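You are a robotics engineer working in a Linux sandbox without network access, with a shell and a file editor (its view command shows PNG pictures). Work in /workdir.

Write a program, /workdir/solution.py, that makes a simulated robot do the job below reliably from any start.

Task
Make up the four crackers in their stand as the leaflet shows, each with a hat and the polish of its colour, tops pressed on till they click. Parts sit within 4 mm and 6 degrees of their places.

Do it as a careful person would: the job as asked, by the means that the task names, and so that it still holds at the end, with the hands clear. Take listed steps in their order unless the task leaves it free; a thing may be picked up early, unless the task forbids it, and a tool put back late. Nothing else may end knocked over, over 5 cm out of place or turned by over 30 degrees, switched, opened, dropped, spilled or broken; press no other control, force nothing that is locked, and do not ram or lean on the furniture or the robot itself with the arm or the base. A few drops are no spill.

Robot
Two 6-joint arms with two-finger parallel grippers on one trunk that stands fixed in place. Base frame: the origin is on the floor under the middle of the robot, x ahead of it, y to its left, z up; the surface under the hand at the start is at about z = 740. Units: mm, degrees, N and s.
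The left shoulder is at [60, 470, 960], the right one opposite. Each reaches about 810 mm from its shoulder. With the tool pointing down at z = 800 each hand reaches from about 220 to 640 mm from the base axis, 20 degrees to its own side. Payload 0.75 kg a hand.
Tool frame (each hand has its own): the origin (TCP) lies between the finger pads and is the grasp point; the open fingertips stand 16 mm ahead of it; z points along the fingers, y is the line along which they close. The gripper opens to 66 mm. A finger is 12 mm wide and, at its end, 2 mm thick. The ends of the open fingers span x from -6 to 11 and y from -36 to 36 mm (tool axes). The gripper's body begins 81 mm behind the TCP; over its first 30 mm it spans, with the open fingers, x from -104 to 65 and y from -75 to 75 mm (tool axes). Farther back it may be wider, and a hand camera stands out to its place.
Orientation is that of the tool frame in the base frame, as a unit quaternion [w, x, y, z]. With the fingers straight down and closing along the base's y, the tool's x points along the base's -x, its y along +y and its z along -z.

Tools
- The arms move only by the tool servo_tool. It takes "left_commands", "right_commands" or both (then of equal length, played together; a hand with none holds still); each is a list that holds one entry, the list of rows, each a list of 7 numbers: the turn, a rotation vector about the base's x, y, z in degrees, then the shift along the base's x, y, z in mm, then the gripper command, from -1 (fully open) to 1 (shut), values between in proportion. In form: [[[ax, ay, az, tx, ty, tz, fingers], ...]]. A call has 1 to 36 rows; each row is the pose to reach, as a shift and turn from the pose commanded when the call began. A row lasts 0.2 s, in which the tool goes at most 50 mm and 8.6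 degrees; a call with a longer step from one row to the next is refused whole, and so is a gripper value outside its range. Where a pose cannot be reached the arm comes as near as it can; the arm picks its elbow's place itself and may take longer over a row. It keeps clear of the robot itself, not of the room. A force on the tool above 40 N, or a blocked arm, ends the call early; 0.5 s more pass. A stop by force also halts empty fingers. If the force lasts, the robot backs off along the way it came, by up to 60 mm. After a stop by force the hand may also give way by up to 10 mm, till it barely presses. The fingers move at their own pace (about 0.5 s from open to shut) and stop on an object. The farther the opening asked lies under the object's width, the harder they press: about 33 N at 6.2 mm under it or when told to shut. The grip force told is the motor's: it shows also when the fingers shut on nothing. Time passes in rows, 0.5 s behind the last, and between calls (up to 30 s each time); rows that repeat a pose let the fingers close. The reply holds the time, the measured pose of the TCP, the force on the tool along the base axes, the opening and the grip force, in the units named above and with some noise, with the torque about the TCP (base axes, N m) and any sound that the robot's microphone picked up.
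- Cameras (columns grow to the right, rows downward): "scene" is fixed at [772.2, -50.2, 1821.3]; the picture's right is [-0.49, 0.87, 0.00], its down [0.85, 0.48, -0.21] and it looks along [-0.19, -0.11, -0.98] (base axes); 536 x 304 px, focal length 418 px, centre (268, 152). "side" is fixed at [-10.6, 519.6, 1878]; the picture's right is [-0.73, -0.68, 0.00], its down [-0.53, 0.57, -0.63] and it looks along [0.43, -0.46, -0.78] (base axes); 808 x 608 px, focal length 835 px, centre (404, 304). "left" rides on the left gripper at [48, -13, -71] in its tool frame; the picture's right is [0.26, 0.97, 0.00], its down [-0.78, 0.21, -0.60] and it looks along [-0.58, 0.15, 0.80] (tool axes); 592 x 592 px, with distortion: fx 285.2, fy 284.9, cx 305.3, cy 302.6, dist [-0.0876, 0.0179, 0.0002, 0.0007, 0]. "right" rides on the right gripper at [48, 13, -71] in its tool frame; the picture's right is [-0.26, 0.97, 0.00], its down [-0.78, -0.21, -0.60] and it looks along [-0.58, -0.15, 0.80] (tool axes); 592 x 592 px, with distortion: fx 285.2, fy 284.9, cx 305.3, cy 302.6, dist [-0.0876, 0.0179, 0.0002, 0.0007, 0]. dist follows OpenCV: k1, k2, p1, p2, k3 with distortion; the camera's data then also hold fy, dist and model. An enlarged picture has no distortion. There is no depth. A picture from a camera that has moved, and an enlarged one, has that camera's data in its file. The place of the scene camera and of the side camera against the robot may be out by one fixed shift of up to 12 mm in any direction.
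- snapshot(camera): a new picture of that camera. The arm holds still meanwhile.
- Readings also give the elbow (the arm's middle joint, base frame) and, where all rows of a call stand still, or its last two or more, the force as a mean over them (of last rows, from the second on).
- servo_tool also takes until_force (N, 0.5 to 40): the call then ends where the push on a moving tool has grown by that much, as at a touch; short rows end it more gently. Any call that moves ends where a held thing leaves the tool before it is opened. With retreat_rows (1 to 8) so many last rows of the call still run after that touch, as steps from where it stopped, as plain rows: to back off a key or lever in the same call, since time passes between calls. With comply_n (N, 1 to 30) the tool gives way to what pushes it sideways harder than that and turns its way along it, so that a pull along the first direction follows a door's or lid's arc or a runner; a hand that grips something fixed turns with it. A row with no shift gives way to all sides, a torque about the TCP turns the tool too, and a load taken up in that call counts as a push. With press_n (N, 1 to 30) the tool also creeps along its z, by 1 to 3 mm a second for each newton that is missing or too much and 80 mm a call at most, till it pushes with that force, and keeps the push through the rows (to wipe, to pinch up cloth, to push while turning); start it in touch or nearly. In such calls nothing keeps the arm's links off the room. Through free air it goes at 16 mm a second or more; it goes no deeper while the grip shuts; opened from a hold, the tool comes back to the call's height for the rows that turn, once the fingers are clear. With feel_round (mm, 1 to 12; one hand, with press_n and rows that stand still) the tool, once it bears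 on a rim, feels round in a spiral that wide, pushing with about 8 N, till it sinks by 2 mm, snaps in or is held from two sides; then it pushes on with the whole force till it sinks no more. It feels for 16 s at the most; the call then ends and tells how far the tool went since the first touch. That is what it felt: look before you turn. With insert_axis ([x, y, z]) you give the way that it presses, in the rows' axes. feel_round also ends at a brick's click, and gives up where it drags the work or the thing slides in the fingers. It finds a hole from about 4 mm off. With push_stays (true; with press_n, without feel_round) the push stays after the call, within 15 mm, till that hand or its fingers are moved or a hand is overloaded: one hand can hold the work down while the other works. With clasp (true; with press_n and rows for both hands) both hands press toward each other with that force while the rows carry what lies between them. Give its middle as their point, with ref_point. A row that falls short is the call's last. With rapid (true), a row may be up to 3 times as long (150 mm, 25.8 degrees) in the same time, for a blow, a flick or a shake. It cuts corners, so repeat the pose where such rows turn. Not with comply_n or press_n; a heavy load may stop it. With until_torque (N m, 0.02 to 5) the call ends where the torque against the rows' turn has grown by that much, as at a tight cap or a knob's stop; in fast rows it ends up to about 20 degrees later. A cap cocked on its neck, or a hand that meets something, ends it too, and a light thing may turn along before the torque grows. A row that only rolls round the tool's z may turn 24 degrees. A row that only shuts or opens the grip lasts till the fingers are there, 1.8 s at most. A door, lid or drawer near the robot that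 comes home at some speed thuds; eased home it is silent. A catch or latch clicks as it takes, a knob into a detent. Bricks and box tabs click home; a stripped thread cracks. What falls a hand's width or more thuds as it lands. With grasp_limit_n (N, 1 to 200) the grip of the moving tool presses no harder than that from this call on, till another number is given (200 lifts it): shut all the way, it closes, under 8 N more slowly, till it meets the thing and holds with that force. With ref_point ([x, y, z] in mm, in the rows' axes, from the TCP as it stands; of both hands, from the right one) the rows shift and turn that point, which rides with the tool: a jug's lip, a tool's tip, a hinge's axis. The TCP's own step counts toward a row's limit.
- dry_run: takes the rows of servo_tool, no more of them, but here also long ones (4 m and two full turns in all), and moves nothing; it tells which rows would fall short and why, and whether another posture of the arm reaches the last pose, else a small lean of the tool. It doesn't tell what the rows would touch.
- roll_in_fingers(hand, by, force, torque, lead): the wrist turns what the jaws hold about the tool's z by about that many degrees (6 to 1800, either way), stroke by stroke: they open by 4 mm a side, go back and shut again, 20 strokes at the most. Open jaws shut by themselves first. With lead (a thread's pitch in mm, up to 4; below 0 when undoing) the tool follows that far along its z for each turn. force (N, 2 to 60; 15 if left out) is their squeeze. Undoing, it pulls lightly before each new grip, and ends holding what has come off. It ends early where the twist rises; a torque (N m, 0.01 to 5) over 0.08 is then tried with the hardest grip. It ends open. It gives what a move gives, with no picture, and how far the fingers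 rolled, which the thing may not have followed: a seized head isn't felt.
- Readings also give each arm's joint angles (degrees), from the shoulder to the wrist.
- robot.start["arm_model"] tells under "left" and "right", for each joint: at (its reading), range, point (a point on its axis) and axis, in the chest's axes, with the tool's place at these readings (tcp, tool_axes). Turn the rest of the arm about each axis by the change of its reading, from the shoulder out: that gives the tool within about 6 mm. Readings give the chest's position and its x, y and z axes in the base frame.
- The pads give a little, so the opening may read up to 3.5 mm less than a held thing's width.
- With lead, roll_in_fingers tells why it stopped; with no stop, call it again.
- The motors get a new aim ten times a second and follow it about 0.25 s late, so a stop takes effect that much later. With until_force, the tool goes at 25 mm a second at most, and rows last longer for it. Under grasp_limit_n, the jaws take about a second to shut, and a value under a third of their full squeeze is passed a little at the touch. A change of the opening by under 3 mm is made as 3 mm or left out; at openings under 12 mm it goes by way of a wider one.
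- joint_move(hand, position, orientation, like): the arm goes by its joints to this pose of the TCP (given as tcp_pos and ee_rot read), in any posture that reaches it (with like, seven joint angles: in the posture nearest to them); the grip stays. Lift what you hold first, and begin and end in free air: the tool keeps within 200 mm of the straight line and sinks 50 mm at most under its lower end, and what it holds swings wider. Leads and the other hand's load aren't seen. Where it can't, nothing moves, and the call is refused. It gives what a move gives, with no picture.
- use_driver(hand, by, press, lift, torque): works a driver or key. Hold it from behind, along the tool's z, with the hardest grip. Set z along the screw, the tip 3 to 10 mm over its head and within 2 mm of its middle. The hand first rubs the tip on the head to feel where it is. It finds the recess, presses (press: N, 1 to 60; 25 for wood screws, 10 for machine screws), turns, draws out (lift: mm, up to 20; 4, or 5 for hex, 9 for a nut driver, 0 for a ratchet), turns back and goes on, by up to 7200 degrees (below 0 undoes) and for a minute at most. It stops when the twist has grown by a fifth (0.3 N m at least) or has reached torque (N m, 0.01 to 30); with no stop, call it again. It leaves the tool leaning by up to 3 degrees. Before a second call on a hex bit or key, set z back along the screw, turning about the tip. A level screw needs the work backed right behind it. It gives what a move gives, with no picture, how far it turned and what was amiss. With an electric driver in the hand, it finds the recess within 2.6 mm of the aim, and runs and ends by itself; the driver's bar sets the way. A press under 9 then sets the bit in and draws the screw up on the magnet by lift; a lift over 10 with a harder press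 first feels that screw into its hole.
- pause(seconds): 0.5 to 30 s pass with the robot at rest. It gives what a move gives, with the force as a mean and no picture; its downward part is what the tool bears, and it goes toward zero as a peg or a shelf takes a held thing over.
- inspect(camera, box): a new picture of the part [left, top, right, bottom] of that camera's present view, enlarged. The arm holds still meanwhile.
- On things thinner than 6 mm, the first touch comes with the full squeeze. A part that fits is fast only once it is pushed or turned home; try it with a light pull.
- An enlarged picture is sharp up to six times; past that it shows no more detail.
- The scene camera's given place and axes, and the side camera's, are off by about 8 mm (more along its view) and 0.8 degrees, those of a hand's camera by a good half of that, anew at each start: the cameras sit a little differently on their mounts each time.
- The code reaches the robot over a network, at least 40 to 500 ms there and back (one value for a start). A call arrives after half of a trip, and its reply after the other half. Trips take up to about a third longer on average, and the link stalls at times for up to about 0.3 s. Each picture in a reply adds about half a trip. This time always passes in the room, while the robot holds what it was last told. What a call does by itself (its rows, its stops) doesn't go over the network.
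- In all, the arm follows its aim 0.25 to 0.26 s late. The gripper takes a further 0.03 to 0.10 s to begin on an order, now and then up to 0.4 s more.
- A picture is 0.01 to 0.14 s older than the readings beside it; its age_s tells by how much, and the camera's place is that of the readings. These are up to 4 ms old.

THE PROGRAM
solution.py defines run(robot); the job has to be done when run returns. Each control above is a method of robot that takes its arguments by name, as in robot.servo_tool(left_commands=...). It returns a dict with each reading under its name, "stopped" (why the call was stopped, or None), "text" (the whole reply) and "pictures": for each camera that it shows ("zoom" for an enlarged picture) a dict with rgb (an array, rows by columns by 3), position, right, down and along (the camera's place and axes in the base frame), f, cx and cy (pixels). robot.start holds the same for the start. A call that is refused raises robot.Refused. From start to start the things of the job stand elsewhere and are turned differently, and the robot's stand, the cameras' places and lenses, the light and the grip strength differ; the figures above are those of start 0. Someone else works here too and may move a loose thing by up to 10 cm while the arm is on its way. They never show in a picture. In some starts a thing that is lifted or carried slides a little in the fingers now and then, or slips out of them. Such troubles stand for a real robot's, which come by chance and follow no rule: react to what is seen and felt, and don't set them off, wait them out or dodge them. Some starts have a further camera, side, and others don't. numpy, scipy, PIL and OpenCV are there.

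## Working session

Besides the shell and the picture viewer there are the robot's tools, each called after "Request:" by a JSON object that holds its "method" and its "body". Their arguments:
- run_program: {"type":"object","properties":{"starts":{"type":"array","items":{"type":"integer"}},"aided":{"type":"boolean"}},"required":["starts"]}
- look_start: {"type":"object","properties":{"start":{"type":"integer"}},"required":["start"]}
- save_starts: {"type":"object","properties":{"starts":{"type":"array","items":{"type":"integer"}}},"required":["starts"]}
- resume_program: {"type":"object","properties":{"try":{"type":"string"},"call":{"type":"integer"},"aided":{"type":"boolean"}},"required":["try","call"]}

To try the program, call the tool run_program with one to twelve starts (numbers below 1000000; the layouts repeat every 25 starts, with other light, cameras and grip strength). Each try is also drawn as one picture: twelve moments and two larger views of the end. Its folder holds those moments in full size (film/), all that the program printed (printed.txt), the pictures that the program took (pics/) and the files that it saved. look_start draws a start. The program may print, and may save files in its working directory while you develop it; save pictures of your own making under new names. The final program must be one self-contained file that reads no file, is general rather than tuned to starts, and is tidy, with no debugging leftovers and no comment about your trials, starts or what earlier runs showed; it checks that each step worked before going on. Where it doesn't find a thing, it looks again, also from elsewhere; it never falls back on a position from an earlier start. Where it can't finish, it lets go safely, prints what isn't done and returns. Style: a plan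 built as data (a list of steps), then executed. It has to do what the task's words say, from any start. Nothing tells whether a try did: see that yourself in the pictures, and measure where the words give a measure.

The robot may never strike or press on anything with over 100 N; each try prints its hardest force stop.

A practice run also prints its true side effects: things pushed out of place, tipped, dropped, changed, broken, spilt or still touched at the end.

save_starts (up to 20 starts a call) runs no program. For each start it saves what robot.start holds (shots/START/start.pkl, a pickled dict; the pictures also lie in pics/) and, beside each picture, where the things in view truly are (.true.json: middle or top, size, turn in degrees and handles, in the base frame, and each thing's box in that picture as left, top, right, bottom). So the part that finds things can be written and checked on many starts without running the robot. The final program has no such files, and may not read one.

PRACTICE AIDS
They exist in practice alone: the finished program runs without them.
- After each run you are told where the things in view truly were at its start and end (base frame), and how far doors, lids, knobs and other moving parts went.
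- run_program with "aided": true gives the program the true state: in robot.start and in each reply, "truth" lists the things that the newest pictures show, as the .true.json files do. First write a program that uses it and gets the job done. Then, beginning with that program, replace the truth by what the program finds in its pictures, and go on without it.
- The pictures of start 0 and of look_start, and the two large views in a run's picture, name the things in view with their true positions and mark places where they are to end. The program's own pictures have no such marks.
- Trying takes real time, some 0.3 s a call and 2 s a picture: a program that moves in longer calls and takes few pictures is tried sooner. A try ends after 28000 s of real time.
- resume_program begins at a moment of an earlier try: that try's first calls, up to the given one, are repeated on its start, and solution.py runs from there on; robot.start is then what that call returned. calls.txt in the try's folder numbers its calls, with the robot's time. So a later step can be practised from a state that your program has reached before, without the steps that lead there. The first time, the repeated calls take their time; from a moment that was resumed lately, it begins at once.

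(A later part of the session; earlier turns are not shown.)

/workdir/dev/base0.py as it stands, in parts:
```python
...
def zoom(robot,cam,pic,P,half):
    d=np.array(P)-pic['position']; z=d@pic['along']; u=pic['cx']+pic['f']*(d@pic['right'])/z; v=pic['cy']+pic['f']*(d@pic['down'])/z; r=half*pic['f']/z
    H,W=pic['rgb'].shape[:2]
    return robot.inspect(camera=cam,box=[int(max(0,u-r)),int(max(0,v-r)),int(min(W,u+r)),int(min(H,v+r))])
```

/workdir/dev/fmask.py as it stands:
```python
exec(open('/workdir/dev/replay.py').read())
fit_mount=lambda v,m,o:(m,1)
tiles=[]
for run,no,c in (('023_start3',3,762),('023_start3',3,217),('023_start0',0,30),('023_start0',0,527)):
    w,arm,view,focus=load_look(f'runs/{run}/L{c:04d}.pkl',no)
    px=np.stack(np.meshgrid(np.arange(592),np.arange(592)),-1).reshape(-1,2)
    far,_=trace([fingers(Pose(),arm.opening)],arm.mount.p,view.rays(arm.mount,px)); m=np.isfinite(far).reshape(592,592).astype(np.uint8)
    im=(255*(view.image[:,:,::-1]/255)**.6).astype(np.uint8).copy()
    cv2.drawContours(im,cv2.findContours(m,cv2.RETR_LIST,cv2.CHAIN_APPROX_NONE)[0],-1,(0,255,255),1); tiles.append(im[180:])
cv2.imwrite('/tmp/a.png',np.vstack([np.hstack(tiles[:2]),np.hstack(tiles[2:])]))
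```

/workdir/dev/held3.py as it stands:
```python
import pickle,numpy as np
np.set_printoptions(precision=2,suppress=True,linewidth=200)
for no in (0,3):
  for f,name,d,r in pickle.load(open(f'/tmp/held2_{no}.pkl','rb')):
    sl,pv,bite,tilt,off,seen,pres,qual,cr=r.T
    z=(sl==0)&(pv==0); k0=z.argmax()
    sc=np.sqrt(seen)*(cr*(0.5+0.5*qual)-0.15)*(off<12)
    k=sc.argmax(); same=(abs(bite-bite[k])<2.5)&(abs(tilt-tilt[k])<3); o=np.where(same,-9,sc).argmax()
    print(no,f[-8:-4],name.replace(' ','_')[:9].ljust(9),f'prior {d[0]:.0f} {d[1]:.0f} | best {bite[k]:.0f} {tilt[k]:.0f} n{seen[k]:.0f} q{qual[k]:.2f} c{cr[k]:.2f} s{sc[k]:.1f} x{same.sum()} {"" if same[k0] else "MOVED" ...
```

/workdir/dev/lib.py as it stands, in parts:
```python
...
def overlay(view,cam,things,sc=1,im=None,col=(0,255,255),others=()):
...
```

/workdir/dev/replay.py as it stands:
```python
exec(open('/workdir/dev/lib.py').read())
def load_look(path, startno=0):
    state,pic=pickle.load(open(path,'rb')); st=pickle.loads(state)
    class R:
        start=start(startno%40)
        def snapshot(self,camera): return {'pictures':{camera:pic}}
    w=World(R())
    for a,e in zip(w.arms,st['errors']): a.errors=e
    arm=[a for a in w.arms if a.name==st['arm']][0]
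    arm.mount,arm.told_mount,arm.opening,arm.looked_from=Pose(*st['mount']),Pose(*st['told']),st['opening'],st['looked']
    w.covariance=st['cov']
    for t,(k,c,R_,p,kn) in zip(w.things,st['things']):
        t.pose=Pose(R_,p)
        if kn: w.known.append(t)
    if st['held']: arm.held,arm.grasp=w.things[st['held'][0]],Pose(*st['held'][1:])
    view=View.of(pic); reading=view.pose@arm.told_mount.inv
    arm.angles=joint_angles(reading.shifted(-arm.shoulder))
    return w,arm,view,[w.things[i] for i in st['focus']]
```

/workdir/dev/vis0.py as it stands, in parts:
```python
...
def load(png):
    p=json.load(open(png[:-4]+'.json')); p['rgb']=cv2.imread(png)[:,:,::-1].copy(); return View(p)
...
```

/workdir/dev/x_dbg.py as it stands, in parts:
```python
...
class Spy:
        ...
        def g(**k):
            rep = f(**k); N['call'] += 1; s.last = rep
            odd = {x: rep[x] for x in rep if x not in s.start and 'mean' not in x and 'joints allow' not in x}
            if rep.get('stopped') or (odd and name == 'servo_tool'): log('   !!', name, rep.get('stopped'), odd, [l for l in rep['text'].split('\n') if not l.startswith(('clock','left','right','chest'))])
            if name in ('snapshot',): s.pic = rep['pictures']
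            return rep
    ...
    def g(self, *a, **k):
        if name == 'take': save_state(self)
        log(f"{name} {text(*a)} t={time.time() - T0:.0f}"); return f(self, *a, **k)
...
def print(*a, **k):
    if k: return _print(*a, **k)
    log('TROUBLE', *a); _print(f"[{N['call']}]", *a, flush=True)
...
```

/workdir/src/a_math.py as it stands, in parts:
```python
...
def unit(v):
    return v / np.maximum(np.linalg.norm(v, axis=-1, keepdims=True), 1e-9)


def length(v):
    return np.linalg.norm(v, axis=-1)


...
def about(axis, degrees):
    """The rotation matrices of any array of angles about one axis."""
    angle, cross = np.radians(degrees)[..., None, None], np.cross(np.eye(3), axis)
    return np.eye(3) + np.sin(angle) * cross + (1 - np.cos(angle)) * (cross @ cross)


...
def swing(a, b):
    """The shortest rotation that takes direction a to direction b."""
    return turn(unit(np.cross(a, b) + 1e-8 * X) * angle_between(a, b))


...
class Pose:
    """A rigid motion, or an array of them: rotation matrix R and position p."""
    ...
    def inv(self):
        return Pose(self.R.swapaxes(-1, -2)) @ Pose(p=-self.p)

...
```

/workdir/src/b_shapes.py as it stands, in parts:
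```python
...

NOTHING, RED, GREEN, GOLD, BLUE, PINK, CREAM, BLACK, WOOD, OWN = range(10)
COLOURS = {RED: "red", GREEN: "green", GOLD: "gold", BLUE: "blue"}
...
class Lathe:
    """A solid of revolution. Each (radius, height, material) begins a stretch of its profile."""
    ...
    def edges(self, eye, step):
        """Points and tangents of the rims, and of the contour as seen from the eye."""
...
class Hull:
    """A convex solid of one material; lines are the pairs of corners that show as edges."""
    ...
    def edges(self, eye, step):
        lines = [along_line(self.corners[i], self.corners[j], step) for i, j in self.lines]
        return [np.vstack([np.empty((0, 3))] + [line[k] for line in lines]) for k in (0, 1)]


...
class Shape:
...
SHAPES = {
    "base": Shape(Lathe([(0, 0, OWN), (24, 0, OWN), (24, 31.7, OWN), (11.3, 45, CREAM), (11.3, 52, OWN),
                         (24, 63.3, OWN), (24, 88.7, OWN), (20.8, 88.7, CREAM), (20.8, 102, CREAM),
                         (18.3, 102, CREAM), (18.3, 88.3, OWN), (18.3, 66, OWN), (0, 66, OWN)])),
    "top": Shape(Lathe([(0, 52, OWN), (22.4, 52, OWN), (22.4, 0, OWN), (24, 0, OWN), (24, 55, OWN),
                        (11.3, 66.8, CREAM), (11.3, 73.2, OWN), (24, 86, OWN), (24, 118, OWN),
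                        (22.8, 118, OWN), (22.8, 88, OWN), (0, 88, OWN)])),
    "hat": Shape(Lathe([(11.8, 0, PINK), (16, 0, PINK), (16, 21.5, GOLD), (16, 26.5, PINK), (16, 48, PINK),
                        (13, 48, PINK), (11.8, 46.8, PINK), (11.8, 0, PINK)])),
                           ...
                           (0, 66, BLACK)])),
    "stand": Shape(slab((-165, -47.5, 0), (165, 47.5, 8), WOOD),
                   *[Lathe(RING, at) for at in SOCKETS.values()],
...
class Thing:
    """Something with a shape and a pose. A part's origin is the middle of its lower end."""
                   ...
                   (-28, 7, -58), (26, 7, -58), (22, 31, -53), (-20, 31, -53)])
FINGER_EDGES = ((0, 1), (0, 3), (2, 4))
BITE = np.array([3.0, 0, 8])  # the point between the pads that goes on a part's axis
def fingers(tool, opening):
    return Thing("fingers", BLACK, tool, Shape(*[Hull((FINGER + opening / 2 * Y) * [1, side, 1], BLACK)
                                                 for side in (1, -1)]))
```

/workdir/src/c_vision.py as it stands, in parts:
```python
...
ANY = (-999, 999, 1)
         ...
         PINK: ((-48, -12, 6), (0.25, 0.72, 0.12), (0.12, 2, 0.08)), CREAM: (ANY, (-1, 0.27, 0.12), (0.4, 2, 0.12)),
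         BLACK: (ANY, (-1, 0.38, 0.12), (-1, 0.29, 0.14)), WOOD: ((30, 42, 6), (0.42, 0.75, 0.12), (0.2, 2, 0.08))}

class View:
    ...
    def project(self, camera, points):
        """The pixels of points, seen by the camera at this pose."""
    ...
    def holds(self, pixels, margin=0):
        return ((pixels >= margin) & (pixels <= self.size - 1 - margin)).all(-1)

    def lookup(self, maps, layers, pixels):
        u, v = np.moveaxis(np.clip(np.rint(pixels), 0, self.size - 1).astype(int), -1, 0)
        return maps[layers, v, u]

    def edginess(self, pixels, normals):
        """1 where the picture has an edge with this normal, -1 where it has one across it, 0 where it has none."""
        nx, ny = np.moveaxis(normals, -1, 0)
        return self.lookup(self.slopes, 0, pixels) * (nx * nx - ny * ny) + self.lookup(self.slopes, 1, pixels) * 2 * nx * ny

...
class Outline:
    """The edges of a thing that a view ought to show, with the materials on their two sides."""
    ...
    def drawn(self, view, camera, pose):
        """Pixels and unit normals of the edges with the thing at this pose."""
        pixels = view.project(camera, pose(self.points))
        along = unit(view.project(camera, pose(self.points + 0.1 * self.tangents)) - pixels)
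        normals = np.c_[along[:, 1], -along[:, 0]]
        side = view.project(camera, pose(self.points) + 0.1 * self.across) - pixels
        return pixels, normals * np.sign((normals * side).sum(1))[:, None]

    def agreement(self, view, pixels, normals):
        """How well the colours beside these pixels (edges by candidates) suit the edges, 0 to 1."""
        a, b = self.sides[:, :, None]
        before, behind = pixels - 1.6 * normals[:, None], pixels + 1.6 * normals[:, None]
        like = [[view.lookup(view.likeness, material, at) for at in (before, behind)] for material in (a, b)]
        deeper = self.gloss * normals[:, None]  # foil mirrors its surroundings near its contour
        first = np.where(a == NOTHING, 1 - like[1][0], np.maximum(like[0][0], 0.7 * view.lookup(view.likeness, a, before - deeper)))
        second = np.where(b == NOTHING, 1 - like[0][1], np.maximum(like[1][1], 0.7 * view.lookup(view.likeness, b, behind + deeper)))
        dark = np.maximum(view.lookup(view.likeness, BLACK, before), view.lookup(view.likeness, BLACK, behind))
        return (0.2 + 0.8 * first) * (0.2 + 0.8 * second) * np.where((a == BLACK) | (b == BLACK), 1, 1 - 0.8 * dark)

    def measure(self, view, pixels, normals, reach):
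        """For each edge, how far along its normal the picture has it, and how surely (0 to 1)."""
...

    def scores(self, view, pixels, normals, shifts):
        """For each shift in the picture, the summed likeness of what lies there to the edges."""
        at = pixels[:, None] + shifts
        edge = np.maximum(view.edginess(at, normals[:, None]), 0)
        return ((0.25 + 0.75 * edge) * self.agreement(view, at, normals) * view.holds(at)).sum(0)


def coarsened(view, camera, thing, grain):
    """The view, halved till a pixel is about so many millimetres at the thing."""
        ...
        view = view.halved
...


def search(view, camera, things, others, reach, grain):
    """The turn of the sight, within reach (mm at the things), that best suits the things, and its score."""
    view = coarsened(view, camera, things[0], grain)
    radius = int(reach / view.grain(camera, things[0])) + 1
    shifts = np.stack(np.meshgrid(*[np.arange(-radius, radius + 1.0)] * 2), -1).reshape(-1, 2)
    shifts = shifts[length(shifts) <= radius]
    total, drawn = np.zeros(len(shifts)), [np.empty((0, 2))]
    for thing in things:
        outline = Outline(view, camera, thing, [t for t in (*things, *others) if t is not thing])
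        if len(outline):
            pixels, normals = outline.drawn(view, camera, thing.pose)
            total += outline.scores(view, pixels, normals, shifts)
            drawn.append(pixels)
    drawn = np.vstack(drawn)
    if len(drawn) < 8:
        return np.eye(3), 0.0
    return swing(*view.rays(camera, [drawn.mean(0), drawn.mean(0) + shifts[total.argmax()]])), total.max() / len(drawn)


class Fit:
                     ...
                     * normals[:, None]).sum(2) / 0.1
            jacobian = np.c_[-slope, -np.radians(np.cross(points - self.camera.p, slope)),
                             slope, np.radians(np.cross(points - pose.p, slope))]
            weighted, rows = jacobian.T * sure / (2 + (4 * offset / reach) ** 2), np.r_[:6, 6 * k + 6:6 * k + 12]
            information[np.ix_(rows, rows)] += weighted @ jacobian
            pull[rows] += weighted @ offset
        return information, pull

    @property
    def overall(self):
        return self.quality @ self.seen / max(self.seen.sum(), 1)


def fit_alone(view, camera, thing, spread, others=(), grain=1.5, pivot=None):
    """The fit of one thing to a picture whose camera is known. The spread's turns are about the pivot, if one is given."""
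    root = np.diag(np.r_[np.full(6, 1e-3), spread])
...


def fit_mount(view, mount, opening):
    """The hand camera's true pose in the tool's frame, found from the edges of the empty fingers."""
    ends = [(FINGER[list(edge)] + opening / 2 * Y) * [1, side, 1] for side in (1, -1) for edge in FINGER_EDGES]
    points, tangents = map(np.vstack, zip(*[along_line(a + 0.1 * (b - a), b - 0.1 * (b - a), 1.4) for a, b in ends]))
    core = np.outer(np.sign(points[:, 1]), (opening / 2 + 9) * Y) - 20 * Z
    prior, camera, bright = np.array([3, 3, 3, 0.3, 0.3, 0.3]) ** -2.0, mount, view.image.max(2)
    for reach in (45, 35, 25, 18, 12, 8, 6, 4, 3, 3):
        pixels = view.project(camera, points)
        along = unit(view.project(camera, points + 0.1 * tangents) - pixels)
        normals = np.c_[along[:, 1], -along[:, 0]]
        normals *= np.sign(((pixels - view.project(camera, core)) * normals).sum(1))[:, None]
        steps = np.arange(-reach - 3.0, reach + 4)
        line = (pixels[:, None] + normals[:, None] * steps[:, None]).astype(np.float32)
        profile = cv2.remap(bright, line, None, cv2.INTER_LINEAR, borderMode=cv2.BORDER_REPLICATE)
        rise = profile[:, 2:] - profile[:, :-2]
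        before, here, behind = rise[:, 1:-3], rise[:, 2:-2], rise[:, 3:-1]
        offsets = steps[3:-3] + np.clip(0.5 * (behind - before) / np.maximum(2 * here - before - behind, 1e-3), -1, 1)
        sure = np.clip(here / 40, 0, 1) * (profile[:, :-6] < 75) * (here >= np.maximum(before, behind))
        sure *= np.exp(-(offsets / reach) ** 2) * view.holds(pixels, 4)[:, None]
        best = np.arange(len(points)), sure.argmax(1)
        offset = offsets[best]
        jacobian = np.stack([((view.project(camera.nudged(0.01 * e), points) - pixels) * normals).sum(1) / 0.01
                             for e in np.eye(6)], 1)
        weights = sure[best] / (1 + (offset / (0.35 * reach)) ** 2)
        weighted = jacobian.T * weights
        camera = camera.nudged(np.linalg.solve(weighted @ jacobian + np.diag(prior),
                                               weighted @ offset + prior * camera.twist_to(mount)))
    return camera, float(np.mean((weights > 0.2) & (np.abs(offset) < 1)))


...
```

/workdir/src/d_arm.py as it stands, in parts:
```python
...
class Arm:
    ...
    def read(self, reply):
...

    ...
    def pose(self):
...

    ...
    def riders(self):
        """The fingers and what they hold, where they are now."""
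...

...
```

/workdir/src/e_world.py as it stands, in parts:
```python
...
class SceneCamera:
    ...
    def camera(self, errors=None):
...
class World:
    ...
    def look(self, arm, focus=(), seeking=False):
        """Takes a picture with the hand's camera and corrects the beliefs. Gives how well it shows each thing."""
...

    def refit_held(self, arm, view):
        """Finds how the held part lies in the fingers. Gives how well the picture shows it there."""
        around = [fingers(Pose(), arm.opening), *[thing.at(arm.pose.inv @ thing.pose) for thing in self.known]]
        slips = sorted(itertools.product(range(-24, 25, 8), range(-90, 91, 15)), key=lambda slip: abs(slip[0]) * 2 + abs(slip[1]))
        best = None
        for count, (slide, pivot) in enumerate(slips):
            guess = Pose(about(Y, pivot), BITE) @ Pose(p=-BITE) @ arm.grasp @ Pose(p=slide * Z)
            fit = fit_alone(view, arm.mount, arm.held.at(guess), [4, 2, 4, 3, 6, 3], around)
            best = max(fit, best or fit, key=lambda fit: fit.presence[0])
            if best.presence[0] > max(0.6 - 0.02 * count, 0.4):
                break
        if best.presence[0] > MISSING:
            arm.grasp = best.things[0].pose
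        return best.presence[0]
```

View /tmp/a.png

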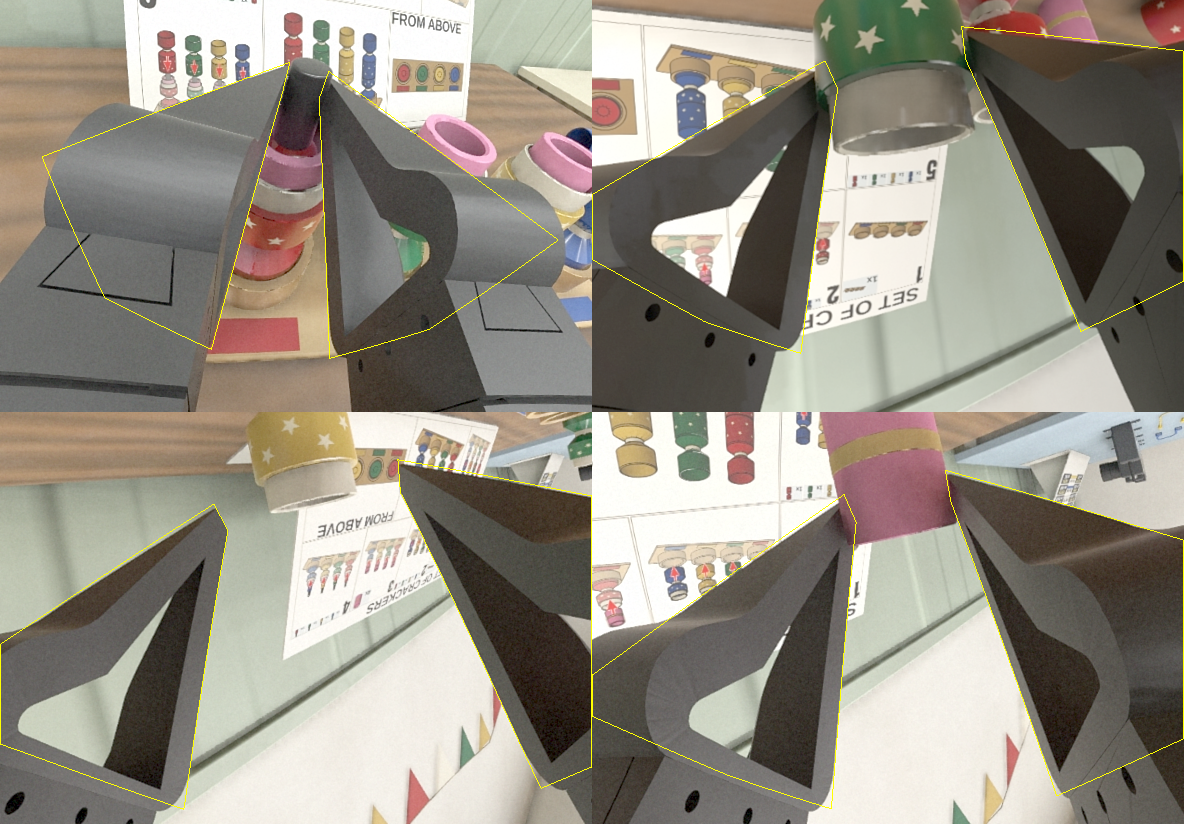

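```bash
cd /workdir; python - <<'E'
p='src/b_shapes.py'; s=open(p).read()
s=s.replace("NOTHING, RED, GREEN, GOLD, BLUE, PINK, CREAM, BLACK, WOOD, OWN = range(10)","NOTHING, RED, GREEN, GOLD, BLUE, PINK, CREAM, SILVER, BLACK, WOOD, OWN = range(11)")
s=s.replace('''    "base": Shape(Lathe([(0, 0, OWN), (24, 0, OWN), (24, 31.7, OWN), (11.3, 45, CREAM), (11.3, 52, OWN),
                         (24, 63.3, OWN), (24, 88.7, OWN), (20.8, 88.7, CREAM), (20.8, 102, CREAM),
                         (18.3, 102, CREAM), (18.3, 88.3, OWN), (18.3, 66, OWN), (0, 66, OWN)])),''','''    "base": Shape(Lathe([(0, 0, OWN), (24, 0, OWN), (24, 31.7, OWN), (11.3, 45, SILVER), (11.3, 52, OWN),
                         (24, 63.3, OWN), (24, 88.7, OWN), (20.8, 88.7, SILVER), (20.8, 102, SILVER),
                         (18.3, 102, SILVER), (18.3, 88.3, OWN), (18.3, 66, OWN), (0, 66, OWN)])),''')
s=s.replace("(11.3, 66.8, CREAM)","(11.3, 66.8, SILVER)")
s=s.replace('''FINGER_EDGES =''','''FINGER_ROOT = np.array([(x, y, z) for x, z in ((18, -35), (26, -41), (30, -75), (-30, -75), (-28, -56)) for y in (8, 34)])
FINGER_EDGES =''')
s=s.replace('''    return Thing("fingers", BLACK, tool, Shape(*[Hull((FINGER + opening / 2 * Y) * [1, side, 1], BLACK)
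                                                 for side in (1, -1)]))''','''    return Thing("fingers", BLACK, tool, Shape(*[Hull((corners + opening / 2 * Y) * [1, side, 1], BLACK)
                                                 for corners in (FINGER, FINGER_ROOT) for side in (1, -1)]))''')
open(p,'w').write(s)
p='src/c_vision.py'; s=open(p).read()
s=s.replace('''         BLACK: (ANY, (-1, 0.38, 0.12), (-1, 0.29, 0.14)), WOOD''','''         SILVER: (ANY, (-1, 0.33, 0.16), (0.15, 2, 0.1)), BLACK: (ANY, (-1, 0.38, 0.12), (-1, 0.29, 0.14)),
         WOOD''')
open(p,'w').write(s)
E
python dev/fmask.py; sed -n 5,12p src/c_vision.py
```

```text
# How each material looks: (from, to, softness) of hue in degrees, of saturation and of brightness.
ANY = (-999, 999, 1)
LOOKS = {RED: ((-12, 10, 6), (0.5, 2, 0.3), (0.1, 2, 0.08)), GREEN: ((105, 175, 20), (0.2, 2, 0.35), (0.07, 2, 0.08)),
         GOLD: ((36, 56, 6), (0.45, 2, 0.2), (0.15, 2, 0.08)), BLUE: ((200, 255, 20), (0.2, 2, 0.35), (0.1, 2, 0.08)),
         PINK: ((-48, -12, 6), (0.25, 0.72, 0.12), (0.12, 2, 0.08)), CREAM: (ANY, (-1, 0.27, 0.12), (0.4, 2, 0.12)),
         SILVER: (ANY, (-1, 0.33, 0.16), (0.15, 2, 0.1)), BLACK: (ANY, (-1, 0.38, 0.12), (-1, 0.29, 0.14)),
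         WOOD: ((30, 42, 6), (0.42, 0.75, 0.12), (0.2, 2, 0.08))}
```

View /tmp/a.png

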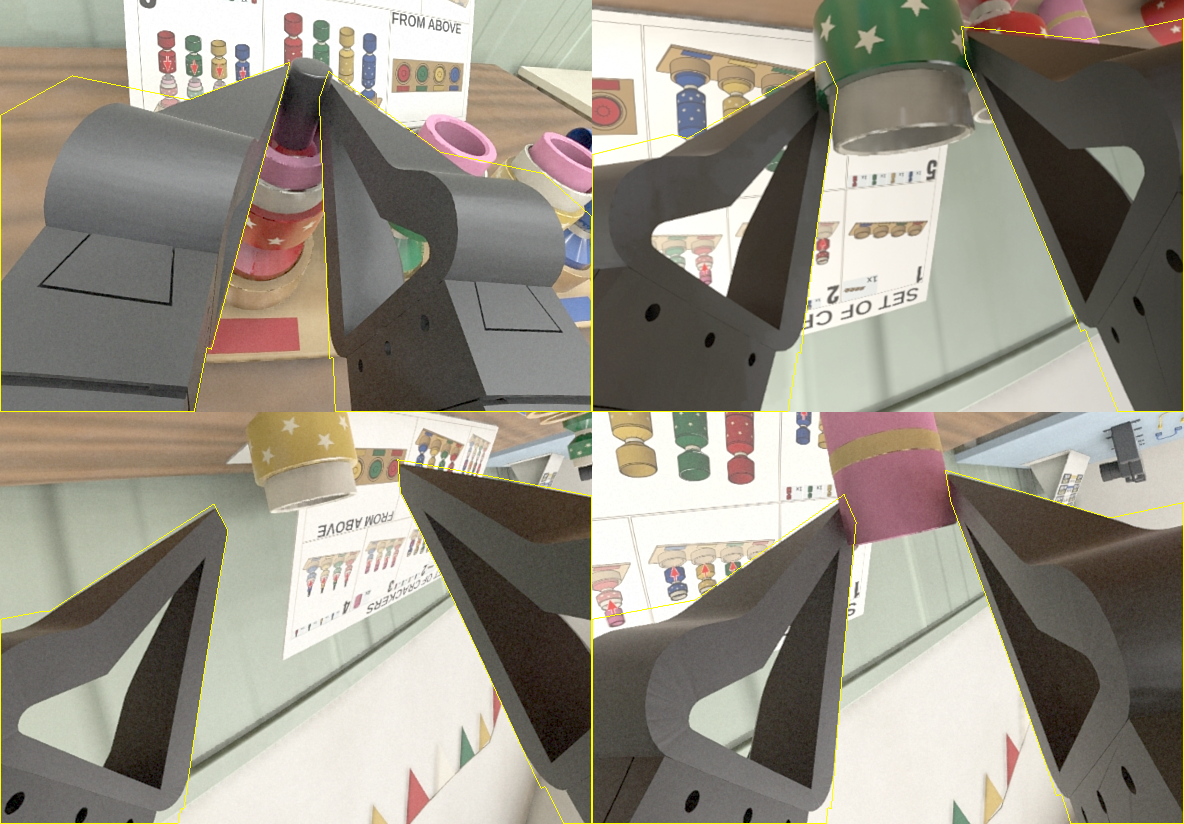

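```bash
cd /workdir; python - <<'E'
p='src/b_shapes.py'; s=open(p).read()
s=s.replace("((18, -35), (26, -41), (30, -75), (-30, -75), (-28, -56)) for y in (8, 34)","((18, -37), (26, -43), (30, -75), (-30, -75), (-28, -56)) for y in (8, 31)")
open(p,'w').write(s)
p='src/c_vision.py'; s=open(p).read()
s=s.replace('''        dark = np.maximum(view.lookup(view.likeness, BLACK, before), view.lookup(view.likeness, BLACK, behind))
        return (0.2 + 0.8 * first) * (0.2 + 0.8 * second) * np.where((a == BLACK) | (b == BLACK), 1, 1 - 0.8 * dark)
''','''        return (0.2 + 0.8 * first) * (0.2 + 0.8 * second)
''')
s=s.replace('''    def scores(self, view, pixels, normals, shifts):
        """For each shift in the picture, the summed likeness of what lies there to the edges."""
        at = pixels[:, None] + shifts
        edge = np.maximum(view.edginess(at, normals[:, None]), 0)
        return ((0.25 + 0.75 * edge) * self.agreement(view, at, normals) * view.holds(at)).sum(0)
''','''    def scores(self, view, pixels, normals):
        """For each candidate (pixels are edges by candidates), the summed likeness of what lies there to the edges."""
        edge = np.maximum(view.edginess(pixels, normals[:, None]), 0)
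        return ((0.25 + 0.75 * edge) * self.agreement(view, pixels, normals) * view.holds(pixels)).sum(0)
''')
s=s.replace("total += outline.scores(view, pixels, normals, shifts)","total += outline.scores(view, pixels[:, None] + shifts, normals)")
s=s.replace('''def fit_mount(''','''def slipped(grasp, along, across, turning):
    """A part's pose in the tool's frame, laid flat between the pads and then slid and turned there."""
    axis = unit(grasp.axis * [1, 0, 1])
    offset = (grasp.p - BITE) * [1, 0, 1] + np.multiply.outer(along, axis) + np.multiply.outer(across, np.cross(Y, axis))
    turned = about(Y, turning)
    return Pose(turned @ swing(grasp.axis, axis) @ grasp.R, BITE + (turned @ offset[..., None])[..., 0])


def fit_gripped(view, camera, thing, others):
    """The fit of a part that is between the pads, within 8 mm and 8 degrees of its pose."""
    coarse, steps = coarsened(view, camera, thing, 1.2), np.linspace(-8, 8, 13)
    outline, slips = Outline(coarse, camera, thing, others), np.array(list(itertools.product(steps, steps[3:-3], steps)))
    poses = slipped(thing.pose, *slips.T)
    scores = outline.scores(coarse, coarse.project(camera, poses(outline.points)).swapaxes(0, 1),
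                            outline.drawn(coarse, camera, thing.pose)[1])
    best = poses[(scores * (1 - 0.006 * length(slips))).argmax()]
    return fit_alone(view, camera, thing.at(best), [2, 0.5, 2, 1, 3, 1], others, 0.7, BITE)


def fit_mount(''')
open(p,'w').write(s)
E
grep -h -A12 '"name": "paper hat"\|hat"' shots/0/pics/000_scene.true.json | head -0; python - <<'E'
import json
for t in json.load(open('/workdir/shots/0/pics/000_scene.true.json'))['things'][:16]: print(t['name'],t.get('size'))
E
cat > dev/held4.py <<'E'
exec(open('/workdir/dev/replay.py').read())
import glob,sys
fit_mount=lambda v,m,o:(m,1)
def desc(g):
    b=g.inv(BITE); return b[2], np.degrees(np.arctan2(-g.axis[0],-g.axis[2])), length(b[:2])
run,no=sys.argv[1],int(sys.argv[2]); out=[]
fs=[f for f in sorted(glob.glob(f'runs/{run}/L*.pkl')) if pickle.loads(pickle.load(open(f,'rb'))[0])['held']]
for f in fs[::int(sys.argv[3])]:
    w,arm,view,focus=load_look(f,no); t0=time.time()
    around=[fingers(Pose(),arm.opening),*[t.at(arm.pose.inv@t.pose) for t in w.known]]
    rows=[]
    for slide,pivot in itertools.product((-16,0,16),range(-90,91,15)):
        fit=fit_gripped(view,arm.mount,arm.held.at(slipped(arm.grasp,slide,0,pivot)),around); g=fit.things[0].pose
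        rows.append((slide,pivot,*desc(g),fit.seen[0],fit.presence[0],fit.quality[0],fit.crisp[0]))
    out.append((f,str(arm.held),desc(arm.grasp),np.array(rows)))
pickle.dump(out,open(f'/tmp/held2_{no}.pkl','wb')); print(len(out),time.time()-t0)
E
(OMP_NUM_THREADS=1 python dev/held4.py 023_start0 0 4 & OMP_NUM_THREADS=1 python dev/held4.py 023_start3 3 4; wait); python dev/held3.py | awk 'NR%3==0 || /MOVED/'
```

```text
cracker stand [330.0, 95.0, 34.0]
red cracker base [48.0, 48.0, 102.0]
rolled paper hat [32.0, 32.0, 48.0]
red nail polish [22.0, 22.0, 66.0]
green cracker base [48.0, 48.0, 102.0]
rolled paper hat [32.0, 32.0, 48.0]
green nail polish [22.0, 22.0, 66.0]
gold cracker base [48.0, 48.0, 102.0]
rolled paper hat [32.0, 32.0, 48.0]
gold nail polish [22.0, 22.0, 66.0]
blue cracker base [48.0, 48.0, 102.0]
rolled paper hat [32.0, 32.0, 48.0]
blue nail polish [22.0, 22.0, 66.0]
red cracker top [48.0, 48.0, 118.0]
green cracker top [48.0, 48.0, 118.0]
gold cracker top [48.0, 48.0, 118.0]
55 2.126314878463745
57 2.535928249359131
0 0073 blue_base prior 77 48 | best 76 48 n726 q0.71 c0.73 s12.7 x3  | 2nd 86 -34 q0.28 c0.20 s-0.5
0 0102 blue_base prior 77 48 | best 77 48 n705 q0.74 c0.72 s12.5 x3  | 2nd 86 -33 q0.27 c0.20 s-0.5
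0 0152 blue_base prior 79 49 | best 79 49 n695 q0.73 c0.70 s12.0 x3  | 2nd 93 52 q0.24 c0.26 s0.3
0 0188 blue_base prior 79 47 | best 79 48 n698 q0.73 c0.71 s12.2 x2  | 2nd 78 44 q0.52 c0.53 s6.7
0 0239 blue_base prior 77 56 | best 77 55 n622 q0.69 c0.71 s11.2 x3  | 2nd 85 136 q0.33 c0.27 s0.5
0 0271 blue_base prior 77 55 | best 77 55 n623 q0.69 c0.72 s11.4 x3  | 2nd 84 46 q0.25 c0.22 s-0.4
0 0343 green_bas prior 78 40 | best 80 41 n857 q0.59 c0.68 s11.4 x3  | 2nd 55 133 q0.15 c0.30 s0.4
0 0377 green_bas prior 82 36 | best 83 37 n763 q0.65 c0.75 s12.8 x3  | 2nd 80 -11 q0.26 c0.27 s0.5
0 0434 green_bas prior 73 38 | best 77 41 n816 q0.55 c0.67 s10.6 x2  | 2nd 79 37 q0.38 c0.40 s3.5
0 0487 green_bas prior 81 38 | best 82 38 n756 q0.69 c0.75 s13.3 x2  | 2nd 77 31 q0.33 c0.32 s1.7
0 0547 the_hat   prior 41 48 | best 41 47 n504 q0.60 c0.59 s7.2 x2  | 2nd 40 50 q0.52 c0.52 s5.4
0 0587 the_hat   prior 39 37 | best 38 34 n423 q0.63 c0.67 s8.1 x2  | 2nd 36 51 q0.32 c0.44 s2.7
0 0647 blue_poli prior 61 76 | best 60 74 n290 q0.75 c0.73 s8.3 x1 MOVED | 2nd 60 77 q0.77 c0.73 s8.3
0 0680 blue_poli prior 60 79 | best 60 79 n284 q0.76 c0.73 s8.2 x2  | 2nd 60 75 q0.81 c0.69 s8.1
0 0740 blue_poli prior 57 54 | best 57 52 n280 q0.75 c0.75 s8.5 x1 MOVED | 2nd 57 55 q0.79 c0.77 s8.5
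0 0801 red_polis prior 58 30 | best 58 30 n261 q0.67 c0.73 s7.5 x3  | 2nd 59 35 q0.65 c0.68 s6.6
0 0875 blue_top  prior 33 55 | best 33 54 n571 q0.55 c0.60 s7.5 x2  | 2nd 34 50 q0.46 c0.42 s3.8
0 0913 blue_top  prior 19 124 | best 37 52 n612 q0.51 c0.67 s8.9 x2 MOVED | 2nd 38 45 q0.44 c0.42 s3.8
0 0981 green_top prior 32 47 | best 32 47 n579 q0.61 c0.79 s11.6 x2  | 2nd 33 42 q0.41 c0.48 s4.5
0 1042 red_top   prior 34 70 | best 34 71 n580 q0.63 c0.89 s13.9 x2  | 2nd 36 76 q0.30 c0.40 s2.6
3 0070 red_base  prior 75 55 | best 75 55 n593 q0.70 c0.71 s10.9 x3  | 2nd 75 70 q0.32 c0.28 s0.8
3 0098 red_base  prior 75 53 | best 74 53 n589 q0.77 c0.73 s12.1 x3  | 2nd 75 69 q0.35 c0.28 s0.9
3 0152 red_base  prior 75 55 | best 75 55 n607 q0.68 c0.71 s10.9 x3  | 2nd 75 72 q0.26 c0.23 s-0.1
3 0205 green_bas prior 78 38 | best 79 40 n805 q0.63 c0.65 s10.9 x2  | 2nd 75 33 q0.34 c0.27 s0.8
3 0259 green_bas prior 79 40 | best 79 40 n815 q0.61 c0.66 s10.9 x2  | 2nd 76 -10 q0.24 c0.23 s-0.2
3 0313 green_bas prior 77 40 | best 77 40 n827 q0.64 c0.67 s11.4 x2  | 2nd 68 32 q0.24 c0.26 s0.3
3 0363 blue_base prior 76 14 | best 76 14 n692 q0.77 c0.81 s15.0 x5  | 2nd 71 12 q0.39 c0.45 s4.4
3 0395 the_hat   prior 42 62 | best 40 55 n417 q0.54 c0.53 s5.2 x1 MOVED | 2nd 41 61 q0.43 c0.43 s2.6
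3 0404 the_hat   prior 42 62 | best 42 61 n78 q0.71 c0.49 s2.4 x1  | 2nd 41 50 q0.49 c0.31 s1.2
3 0484 the_hat   prior 41 48 | best 40 42 n418 q0.67 c0.63 s7.8 x2  | 2nd 40 63 q0.34 c0.39 s1.9
3 0538 the_hat   prior 41 38 | best 41 38 n397 q0.80 c0.73 s10.1 x2  | 2nd 38 51 q0.35 c0.35 s1.9
3 0600 the_hat   prior 41 30 | best 41 28 n324 q0.74 c0.68 s7.9 x2  | 2nd 41 32 q0.58 c0.60 s5.7
3 0661 red_polis prior 58 62 | best 58 62 n248 q0.83 c0.77 s8.8 x3  | 2nd 64 56 q0.30 c0.54 s3.2
3 0716 red_polis prior 57 -83 | best 58 -84 n174 q0.69 c0.70 s5.8 x3  | 2nd 65 -76 q0.44 c0.47 s2.4
3 0748 red_polis prior 57 -84 | best 56 -83 n181 q0.65 c0.64 s5.1 x1 MOVED | 2nd 59 -90 q0.53 c0.65 s4.6
3 0804 red_polis prior 57 -83 | best 57 -83 n160 q0.69 c0.67 s5.3 x2  | 2nd 58 -90 q0.48 c0.45 s2.4
3 0853 gold_poli prior 57 29 | best 57 31 n212 q0.75 c0.67 s6.4 x1  | 2nd 58 37 q0.69 c0.61 s5.4
3 0925 red_top   prior 37 62 | best 37 62 n564 q0.65 c0.85 s13.0 x2  | 2nd 37 53 q0.42 c0.43 s3.8
3 0975 green_top prior 33 48 | best 33 48 n610 q0.56 c0.72 s10.1 x3  | 2nd 32 67 q0.28 c0.32 s1.3
3 1145 green_top prior 9 -44 | best -3 -24 n3 q0.25 c0.43 s0.2 x1 MOVED | 2nd 13 -44 q0.00 c0.05 s-1.2
```

```bash
cd /workdir; python - <<'E'
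p='src/e_world.py'; s=open(p).read()
i=s.index('    def refit_held(')
s=s[:i]+'''    def refit_held(self, arm, view):
        """Finds how the held part lies in the fingers. Gives how well the picture shows it there."""
        around = [fingers(Pose(), arm.opening), *[thing.at(arm.pose.inv @ thing.pose) for thing in self.known]]
        best = None
        for slide, pivot in sorted(itertools.product((0, -15, 15, -30, 30), range(-90, 91, 15)), key=lambda slip: length(slip)):
            fit = fit_gripped(view, arm.mount, arm.held.at(slipped(arm.grasp, slide, 0, pivot)), around)
            best = max(best or fit, fit, key=lambda fit: fit.merit)
            if best.merit > 7 - length([slide, pivot]) / 20:
                break
        if best.merit < 2:
            return 0
        arm.grasp = best.things[0].pose
        return best.presence[0]
'''
open(p,'w').write(s)
p='src/c_vision.py'; s=open(p).read()
s=s.replace('''    @property
    def overall(self):''','''    @property
    def merit(self):
        """How far the first thing's fit stands out from one to chance edges."""
        return self.seen[0] ** 0.5 * (self.crisp[0] * (1 + self.quality[0]) / 2 - 0.15)

    @property
    def overall(self):''')
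open(p,'w').write(s)
E
cat > dev/zoom.py <<'E'
# zoom.py scale run:call ... : held part close-ups with overlay
exec(open('/workdir/dev/replay.py').read())
fit_mount=lambda v,m,o:(m,1)
tiles=[]; sc=int(sys.argv[1]); W=1400//len(sys.argv[2:])//2; H=430
for a in sys.argv[2:]:
    run,c=a.split(':'); no=int(run.split('start')[1])
    w,arm,view,focus=load_look(f'runs/{run}/L{int(c):04d}.pkl',no)
    w.look(arm,focus); r=arm.riders(); cam=arm.camera()
    im=overlay(view,cam,[],sc); im=(255*(im/255)**.7).astype(np.uint8); im=overlay(view,cam,[t for t in w.known if cam.inv(t.middle)[2]>0],sc,im,others=r); im=overlay(view,cam,r[1:],sc,im,(255,255,0),w.known+r[:1])
    u=(view.project(cam,r[1].middle if arm.held else focus[0].middle)*sc).astype(int).clip([W,H],[592*sc-W,592*sc-H])
    tiles.append(im[u[1]-H:u[1]+H,u[0]-W:u[0]+W])
cv2.imwrite('/tmp/a.png',np.hstack(tiles))
E
python dev/zoom.py 3 023_start3:395 023_start0:547 023_start3:538
```

```text
(no output)
```

View /tmp/a.png

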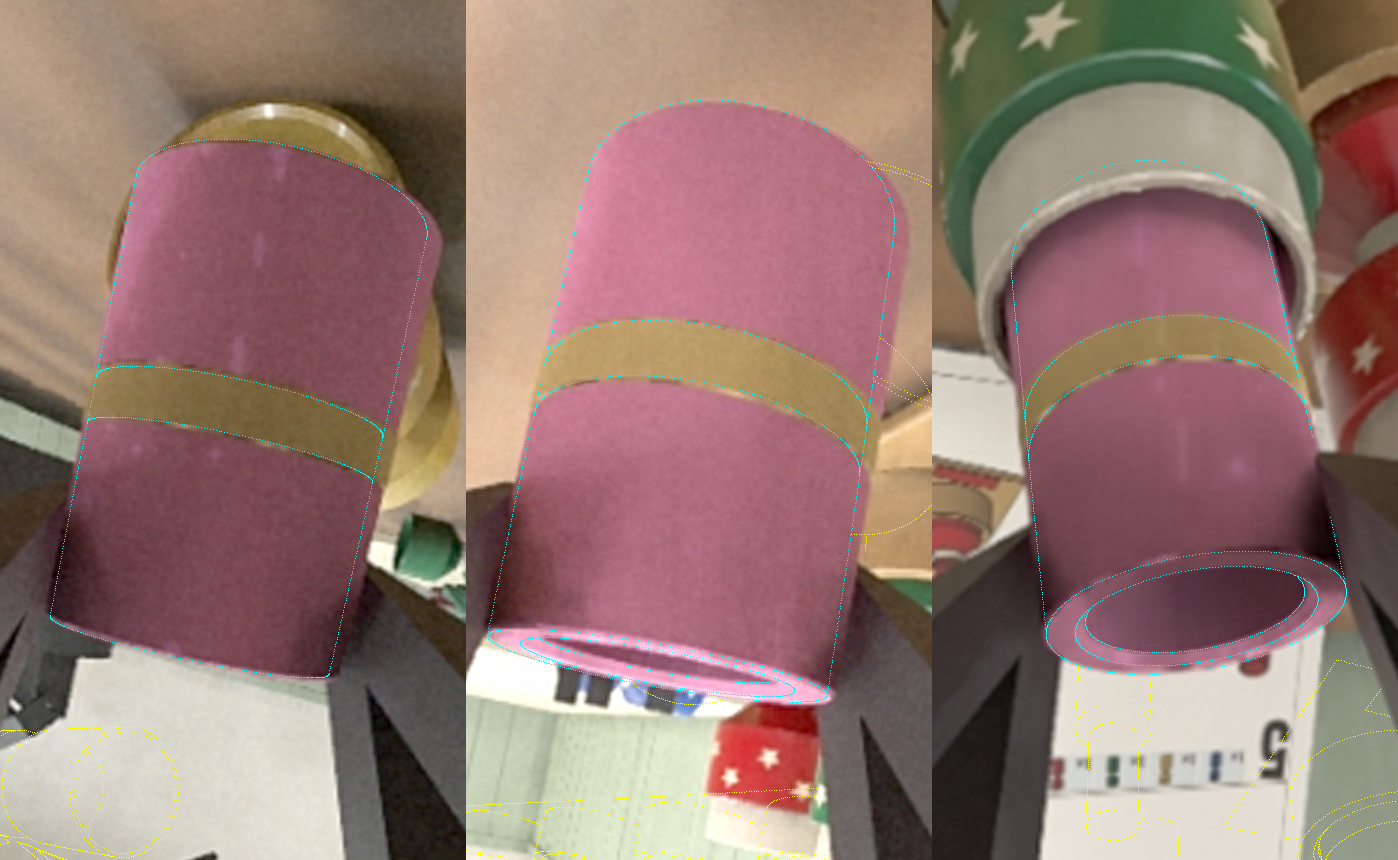

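```bash
cd /workdir; python - <<'E'
p='dev/replay.py'; s=open(p).read()
s=s.replace("    return w,arm","    arm.reading,arm.pictures=reading,1000\n    return w,arm")
open(p,'w').write(s)
E
cat > dev/calib.py <<'E'
exec(open('/workdir/dev/replay.py').read())
fit_mount=lambda v,m,o:(m,1)
kind=sys.argv[1]
MODELS={'hat':(dict(r=16,b0=21.5,b1=26.5,H=48,ri=11.8,ch=1.2,rb=0.0),lambda r,b0,b1,H,ri,ch,rb:[(ri,0,PINK),(r+rb,0,PINK),(r+rb*(1-b0/H),b0,GOLD),(r+rb*(1-b1/H),b1,PINK),(r,H,PINK),(ri+ch,H,PINK),(ri,H-ch,PINK),(ri,0,PINK)]),
 'polish':(dict(r=11,bev=1.0,s0=32,s1=35.5,rc=7,H=66,rs=7),lambda r,bev,s0,s1,rc,H,rs:[(0,0,OWN),(r-bev,0,OWN),(r,bev,OWN),(r,s0,OWN),(rs,s1,BLACK),(rc,s1+.01,BLACK),(rc,H,BLACK),(0,H,BLACK)])}
P,model=MODELS[kind]; data=[]
for run,no in (('023_start0',0),('023_start3',3)):
    last=None; n=0
    for f in sorted(glob.glob(f'runs/{run}/L*.pkl')):
        st=pickle.loads(pickle.load(open(f,'rb'))[0]); h=st['held'] and st['held'][0]
        n=n+1 if h==last else 0; last=h
        if h and st['things'][h][0]==kind and n<2:
            w,arm,view,focus=load_look(f,no); w.refit_held(arm,view); data.append((view,arm.mount,arm.held.at(arm.grasp),[fingers(Pose(),arm.opening)]))
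print(len(data))
def score(P):
    sh=Shape(Lathe(model(**P))); out=[]
    for view,cam,t,oth in data:
        fit=fit_gripped(view,cam,replace(t,shape=sh),oth); t2=fit.things[0]
        o=Outline(view,cam,t2,oth); px,n=o.drawn(view,cam,t2.pose); off,sure=o.measure(view,px,n,3)
        out.append(np.sum(np.minimum(2*sure,1)*np.exp(-off**2/2))/len(o))
    return np.mean(out)
for rnd in range(2):
    for k in P:
        vals=[P[k]+d for d in ((-1,-.5,0,.5,1) if rnd==0 else (-.3,0,.3))]; sc=[score({**P,k:v}) for v in vals]; P[k]=vals[int(np.argmax(sc))]
        print(k,np.round(vals,1),np.round(np.array(sc)*100,1),flush=True)
print(P)
E
(OMP_NUM_THREADS=1 python dev/calib.py hat > /tmp/c1.txt & OMP_NUM_THREADS=1 python dev/calib.py polish > /tmp/c2.txt; wait); cat /tmp/c1.txt /tmp/c2.txt
```

```text
24
r [15.  15.5 16.  16.5 17. ] [45.3 53.1 60.  64.6 65.9]
b0 [20.5 21.  21.5 22.  22.5] [65.5 68.2 65.9 62.5 61.7]
b1 [25.5 26.  26.5 27.  27.5] [62.5 65.4 68.2 68.9 65.2]
H [47.  47.5 48.  48.5 49. ] [62.5 67.4 68.9 65.9 61. ]
ri [10.8 11.3 11.8 12.3 12.8] [63.  64.8 68.9 73.5 70.7]
ch [0.2 0.7 1.2 1.7 2.2] [65.5 69.2 73.5 67.5 60.5]
rb [-1.  -0.5  0.   0.5  1. ] [64.7 69.3 73.5 72.4 68.2]
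r [16.7 17.  17.3] [70.1 73.5 72.1]
b0 [20.7 21.  21.3] [71.6 73.5 72.9]
b1 [26.7 27.  27.3] [73.9 73.5 71.1]
H [47.7 48.  48.3] [73.8 73.9 72.6]
ri [12.  12.3 12.6] [71.  73.9 73.6]
ch [0.9 1.2 1.5] [71.6 73.9 71.6]
rb [-0.3  0.   0.3] [71.7 73.9 74.2]
{'r': 17, 'b0': 21.0, 'b1': 26.7, 'H': 48, 'ri': 12.3, 'ch': 1.2, 'rb': 0.3}
24
r [10.  10.5 11.  11.5 12. ] [53.8 60.7 67.4 60.2 50.7]
bev [0.  0.5 1.  1.5 2. ] [65.3 66.5 67.4 67.3 67.1]
s0 [31.  31.5 32.  32.5 33. ] [68.4 67.6 67.4 66.3 64.9]
s1 [34.5 35.  35.5 36.  36.5] [64.6 66.4 68.4 67.5 64.6]
rc [6.  6.5 7.  7.5 8. ] [52.4 58.7 68.4 68.3 61.5]
H [65.  65.5 66.  66.5 67. ] [68.7 69.5 68.4 65.9 64.7]
rs [6.  6.5 7.  7.5 8. ] [69.7 69.7 69.5 67.9 62.4]
r [10.7 11.  11.3] [66.8 69.7 65.2]
bev [0.7 1.  1.3] [69.6 69.7 69.6]
s0 [30.7 31.  31.3] [69.  69.7 69.4]
s1 [35.2 35.5 35.8] [68.9 69.7 69.3]
rc [6.7 7.  7.3] [63.2 69.7 71.1]
H [65.2 65.5 65.8] [70.4 71.1 71.2]
rs [5.7 6.  6.3] [71.  71.2 71.2]
{'r': 11, 'bev': 1.0, 's0': 31, 's1': 35.5, 'rc': 7.3, 'H': 65.8, 'rs': 6}
```

```bash
cd /workdir; python - <<'E'
p='src/b_shapes.py'; s=open(p).read()
i=s.index('    "hat": Shape('); j=s.index('    "stand": Shape(')
s=s[:i]+'''    "hat": Shape(Lathe([(12.4, 0, PINK), (17.1, 0, PINK), (17.1, 21, GOLD), (17.1, 26.9, PINK), (17.1, 48, PINK),
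                        (13.6, 48, PINK), (12.4, 46.8, PINK), (12.4, 0, PINK)])),
    "polish": Shape(Lathe([(0, 0, OWN), (10, 0, OWN), (11, 1, OWN), (11, 31, OWN), (7.3, 35.5, BLACK), (7.3, 66, BLACK),
                           (0, 66, BLACK)])),
'''+s[j:]
open(p,'w').write(s)
p='dev/calib.py'; s=open(p).read()
s=s.replace("P,model=MODELS[kind]","""MODELS['base']=(dict(r=24,h1=31.7,rn=11.3,h2=45,h3=52,h4=63.3,h5=88.7,rs=20.8,H=102,ri=18.3),lambda r,h1,rn,h2,h3,h4,h5,rs,H,ri:[(0,0,OWN),(r,0,OWN),(r,h1,OWN),(rn,h2,SILVER),(rn,h3,OWN),(r,h4,OWN),(r,h5,OWN),(rs,h5,SILVER),(rs,H,SILVER),(ri,H,SILVER),(ri,88.3,OWN),(ri,66,OWN),(0,66,OWN)])
MODELS['top']=(dict(r=24,h1=55,rn=11.3,h2=66.8,h3=73.2,h4=86,ri=22.4),lambda r,h1,rn,h2,h3,h4,ri:[(0,52,OWN),(ri,52,OWN),(ri,0,OWN),(r,0,OWN),(r,h1,OWN),(rn,h2,SILVER),(rn,h3,OWN),(r,h4,OWN),(r,118,OWN),(22.8,118,OWN),(22.8,88,OWN),(0,88,OWN)])
P,model=MODELS[kind]""")
s=s.replace("n<2:","n<(2 if kind in ('hat','polish','top') else 1):")
open(p,'w').write(s)
E
(OMP_NUM_THREADS=1 python dev/calib.py base > /tmp/c1.txt & OMP_NUM_THREADS=1 python dev/calib.py top > /tmp/c2.txt; wait); cat /tmp/c1.txt /tmp/c2.txt;  python dev/zoom.py 3 023_start0:647 023_start0:740 023_start3:853 023_start0:678
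```

```text
19
r [23.  23.5 24.  24.5 25. ] [48.3 57.3 61.  53.6 44.3]
h1 [30.7 31.2 31.7 32.2 32.7] [55.7 59.6 61.  58.5 55.1]
rn [10.3 10.8 11.3 11.8 12.3] [56.9 58.5 61.  59.7 57.6]
h2 [44.  44.5 45.  45.5 46. ] [58.  59.6 61.  59.7 58.5]
h3 [51.  51.5 52.  52.5 53. ] [60.8 61.7 61.  60.5 60.4]
h4 [62.3 62.8 63.3 63.8 64.3] [57.9 60.4 61.7 60.  56.9]
h5 [87.7 88.2 88.7 89.2 89.7] [57.2 60.3 61.7 61.1 56.6]
rs [19.8 20.3 20.8 21.3 21.8] [57.7 60.3 61.7 58.6 56. ]
H [101.  101.5 102.  102.5 103. ] [57.1 60.4 61.7 62.1 61.9]
ri [17.3 17.8 18.3 18.8 19.3] [62.1 62.2 62.1 61.7 61.6]
r [23.7 24.  24.3] [60.2 62.2 59.5]
h1 [31.4 31.7 32. ] [61.9 62.2 60.7]
rn [11.  11.3 11.6] [61.  62.2 61. ]
h2 [44.7 45.  45.3] [61.6 62.2 61.4]
h3 [51.2 51.5 51.8] [61.8 62.2 61.9]
h4 [63.  63.3 63.6] [61.5 62.2 61.5]
h5 [88.4 88.7 89. ] [61.9 62.2 62.1]
rs [20.5 20.8 21.1] [61.9 62.2 61. ]
H [102.2 102.5 102.8] [61.8 62.2 61.9]
ri [17.5 17.8 18.1] [62.2 62.2 62.2]
{'r': 24, 'h1': 31.7, 'rn': 11.3, 'h2': 45, 'h3': 51.5, 'h4': 63.3, 'h5': 88.7, 'rs': 20.8, 'H': 102.5, 'ri': 17.8}
22
r [23.  23.5 24.  24.5 25. ] [51.6 53.4 48.  42.4 35.6]
h1 [54.  54.5 55.  55.5 56. ] [48.7 52.6 53.4 51.2 48.4]
rn [10.3 10.8 11.3 11.8 12.3] [51.7 54.2 53.4 51.  48.9]
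h2 [65.8 66.3 66.8 67.3 67.8] [52.  52.9 54.2 53.5 50.3]
h3 [72.2 72.7 73.2 73.7 74.2] [51.1 51.9 54.2 53.9 52.3]
h4 [85.  85.5 86.  86.5 87. ] [50.3 51.8 54.2 56.  54.3]
ri [21.4 21.9 22.4 22.9 23.4] [56.  56.  56.  56.  57.9]
r [23.2 23.5 23.8] [58.9 57.9 50.6]
h1 [54.7 55.  55.3] [57.  58.9 57.7]
rn [10.5 10.8 11.1] [57.7 58.9 59.4]
h2 [66.5 66.8 67.1] [58.3 59.4 58.5]
h3 [72.9 73.2 73.5] [58.6 59.4 58.3]
h4 [86.2 86.5 86.8] [58.6 59.4 58.2]
ri [23.1 23.4 23.7] [58.3 59.4 55.7]
{'r': 23.2, 'h1': 55, 'rn': 11.100000000000001, 'h2': 66.8, 'h3': 73.2, 'h4': 86.5, 'ri': 23.4}
```

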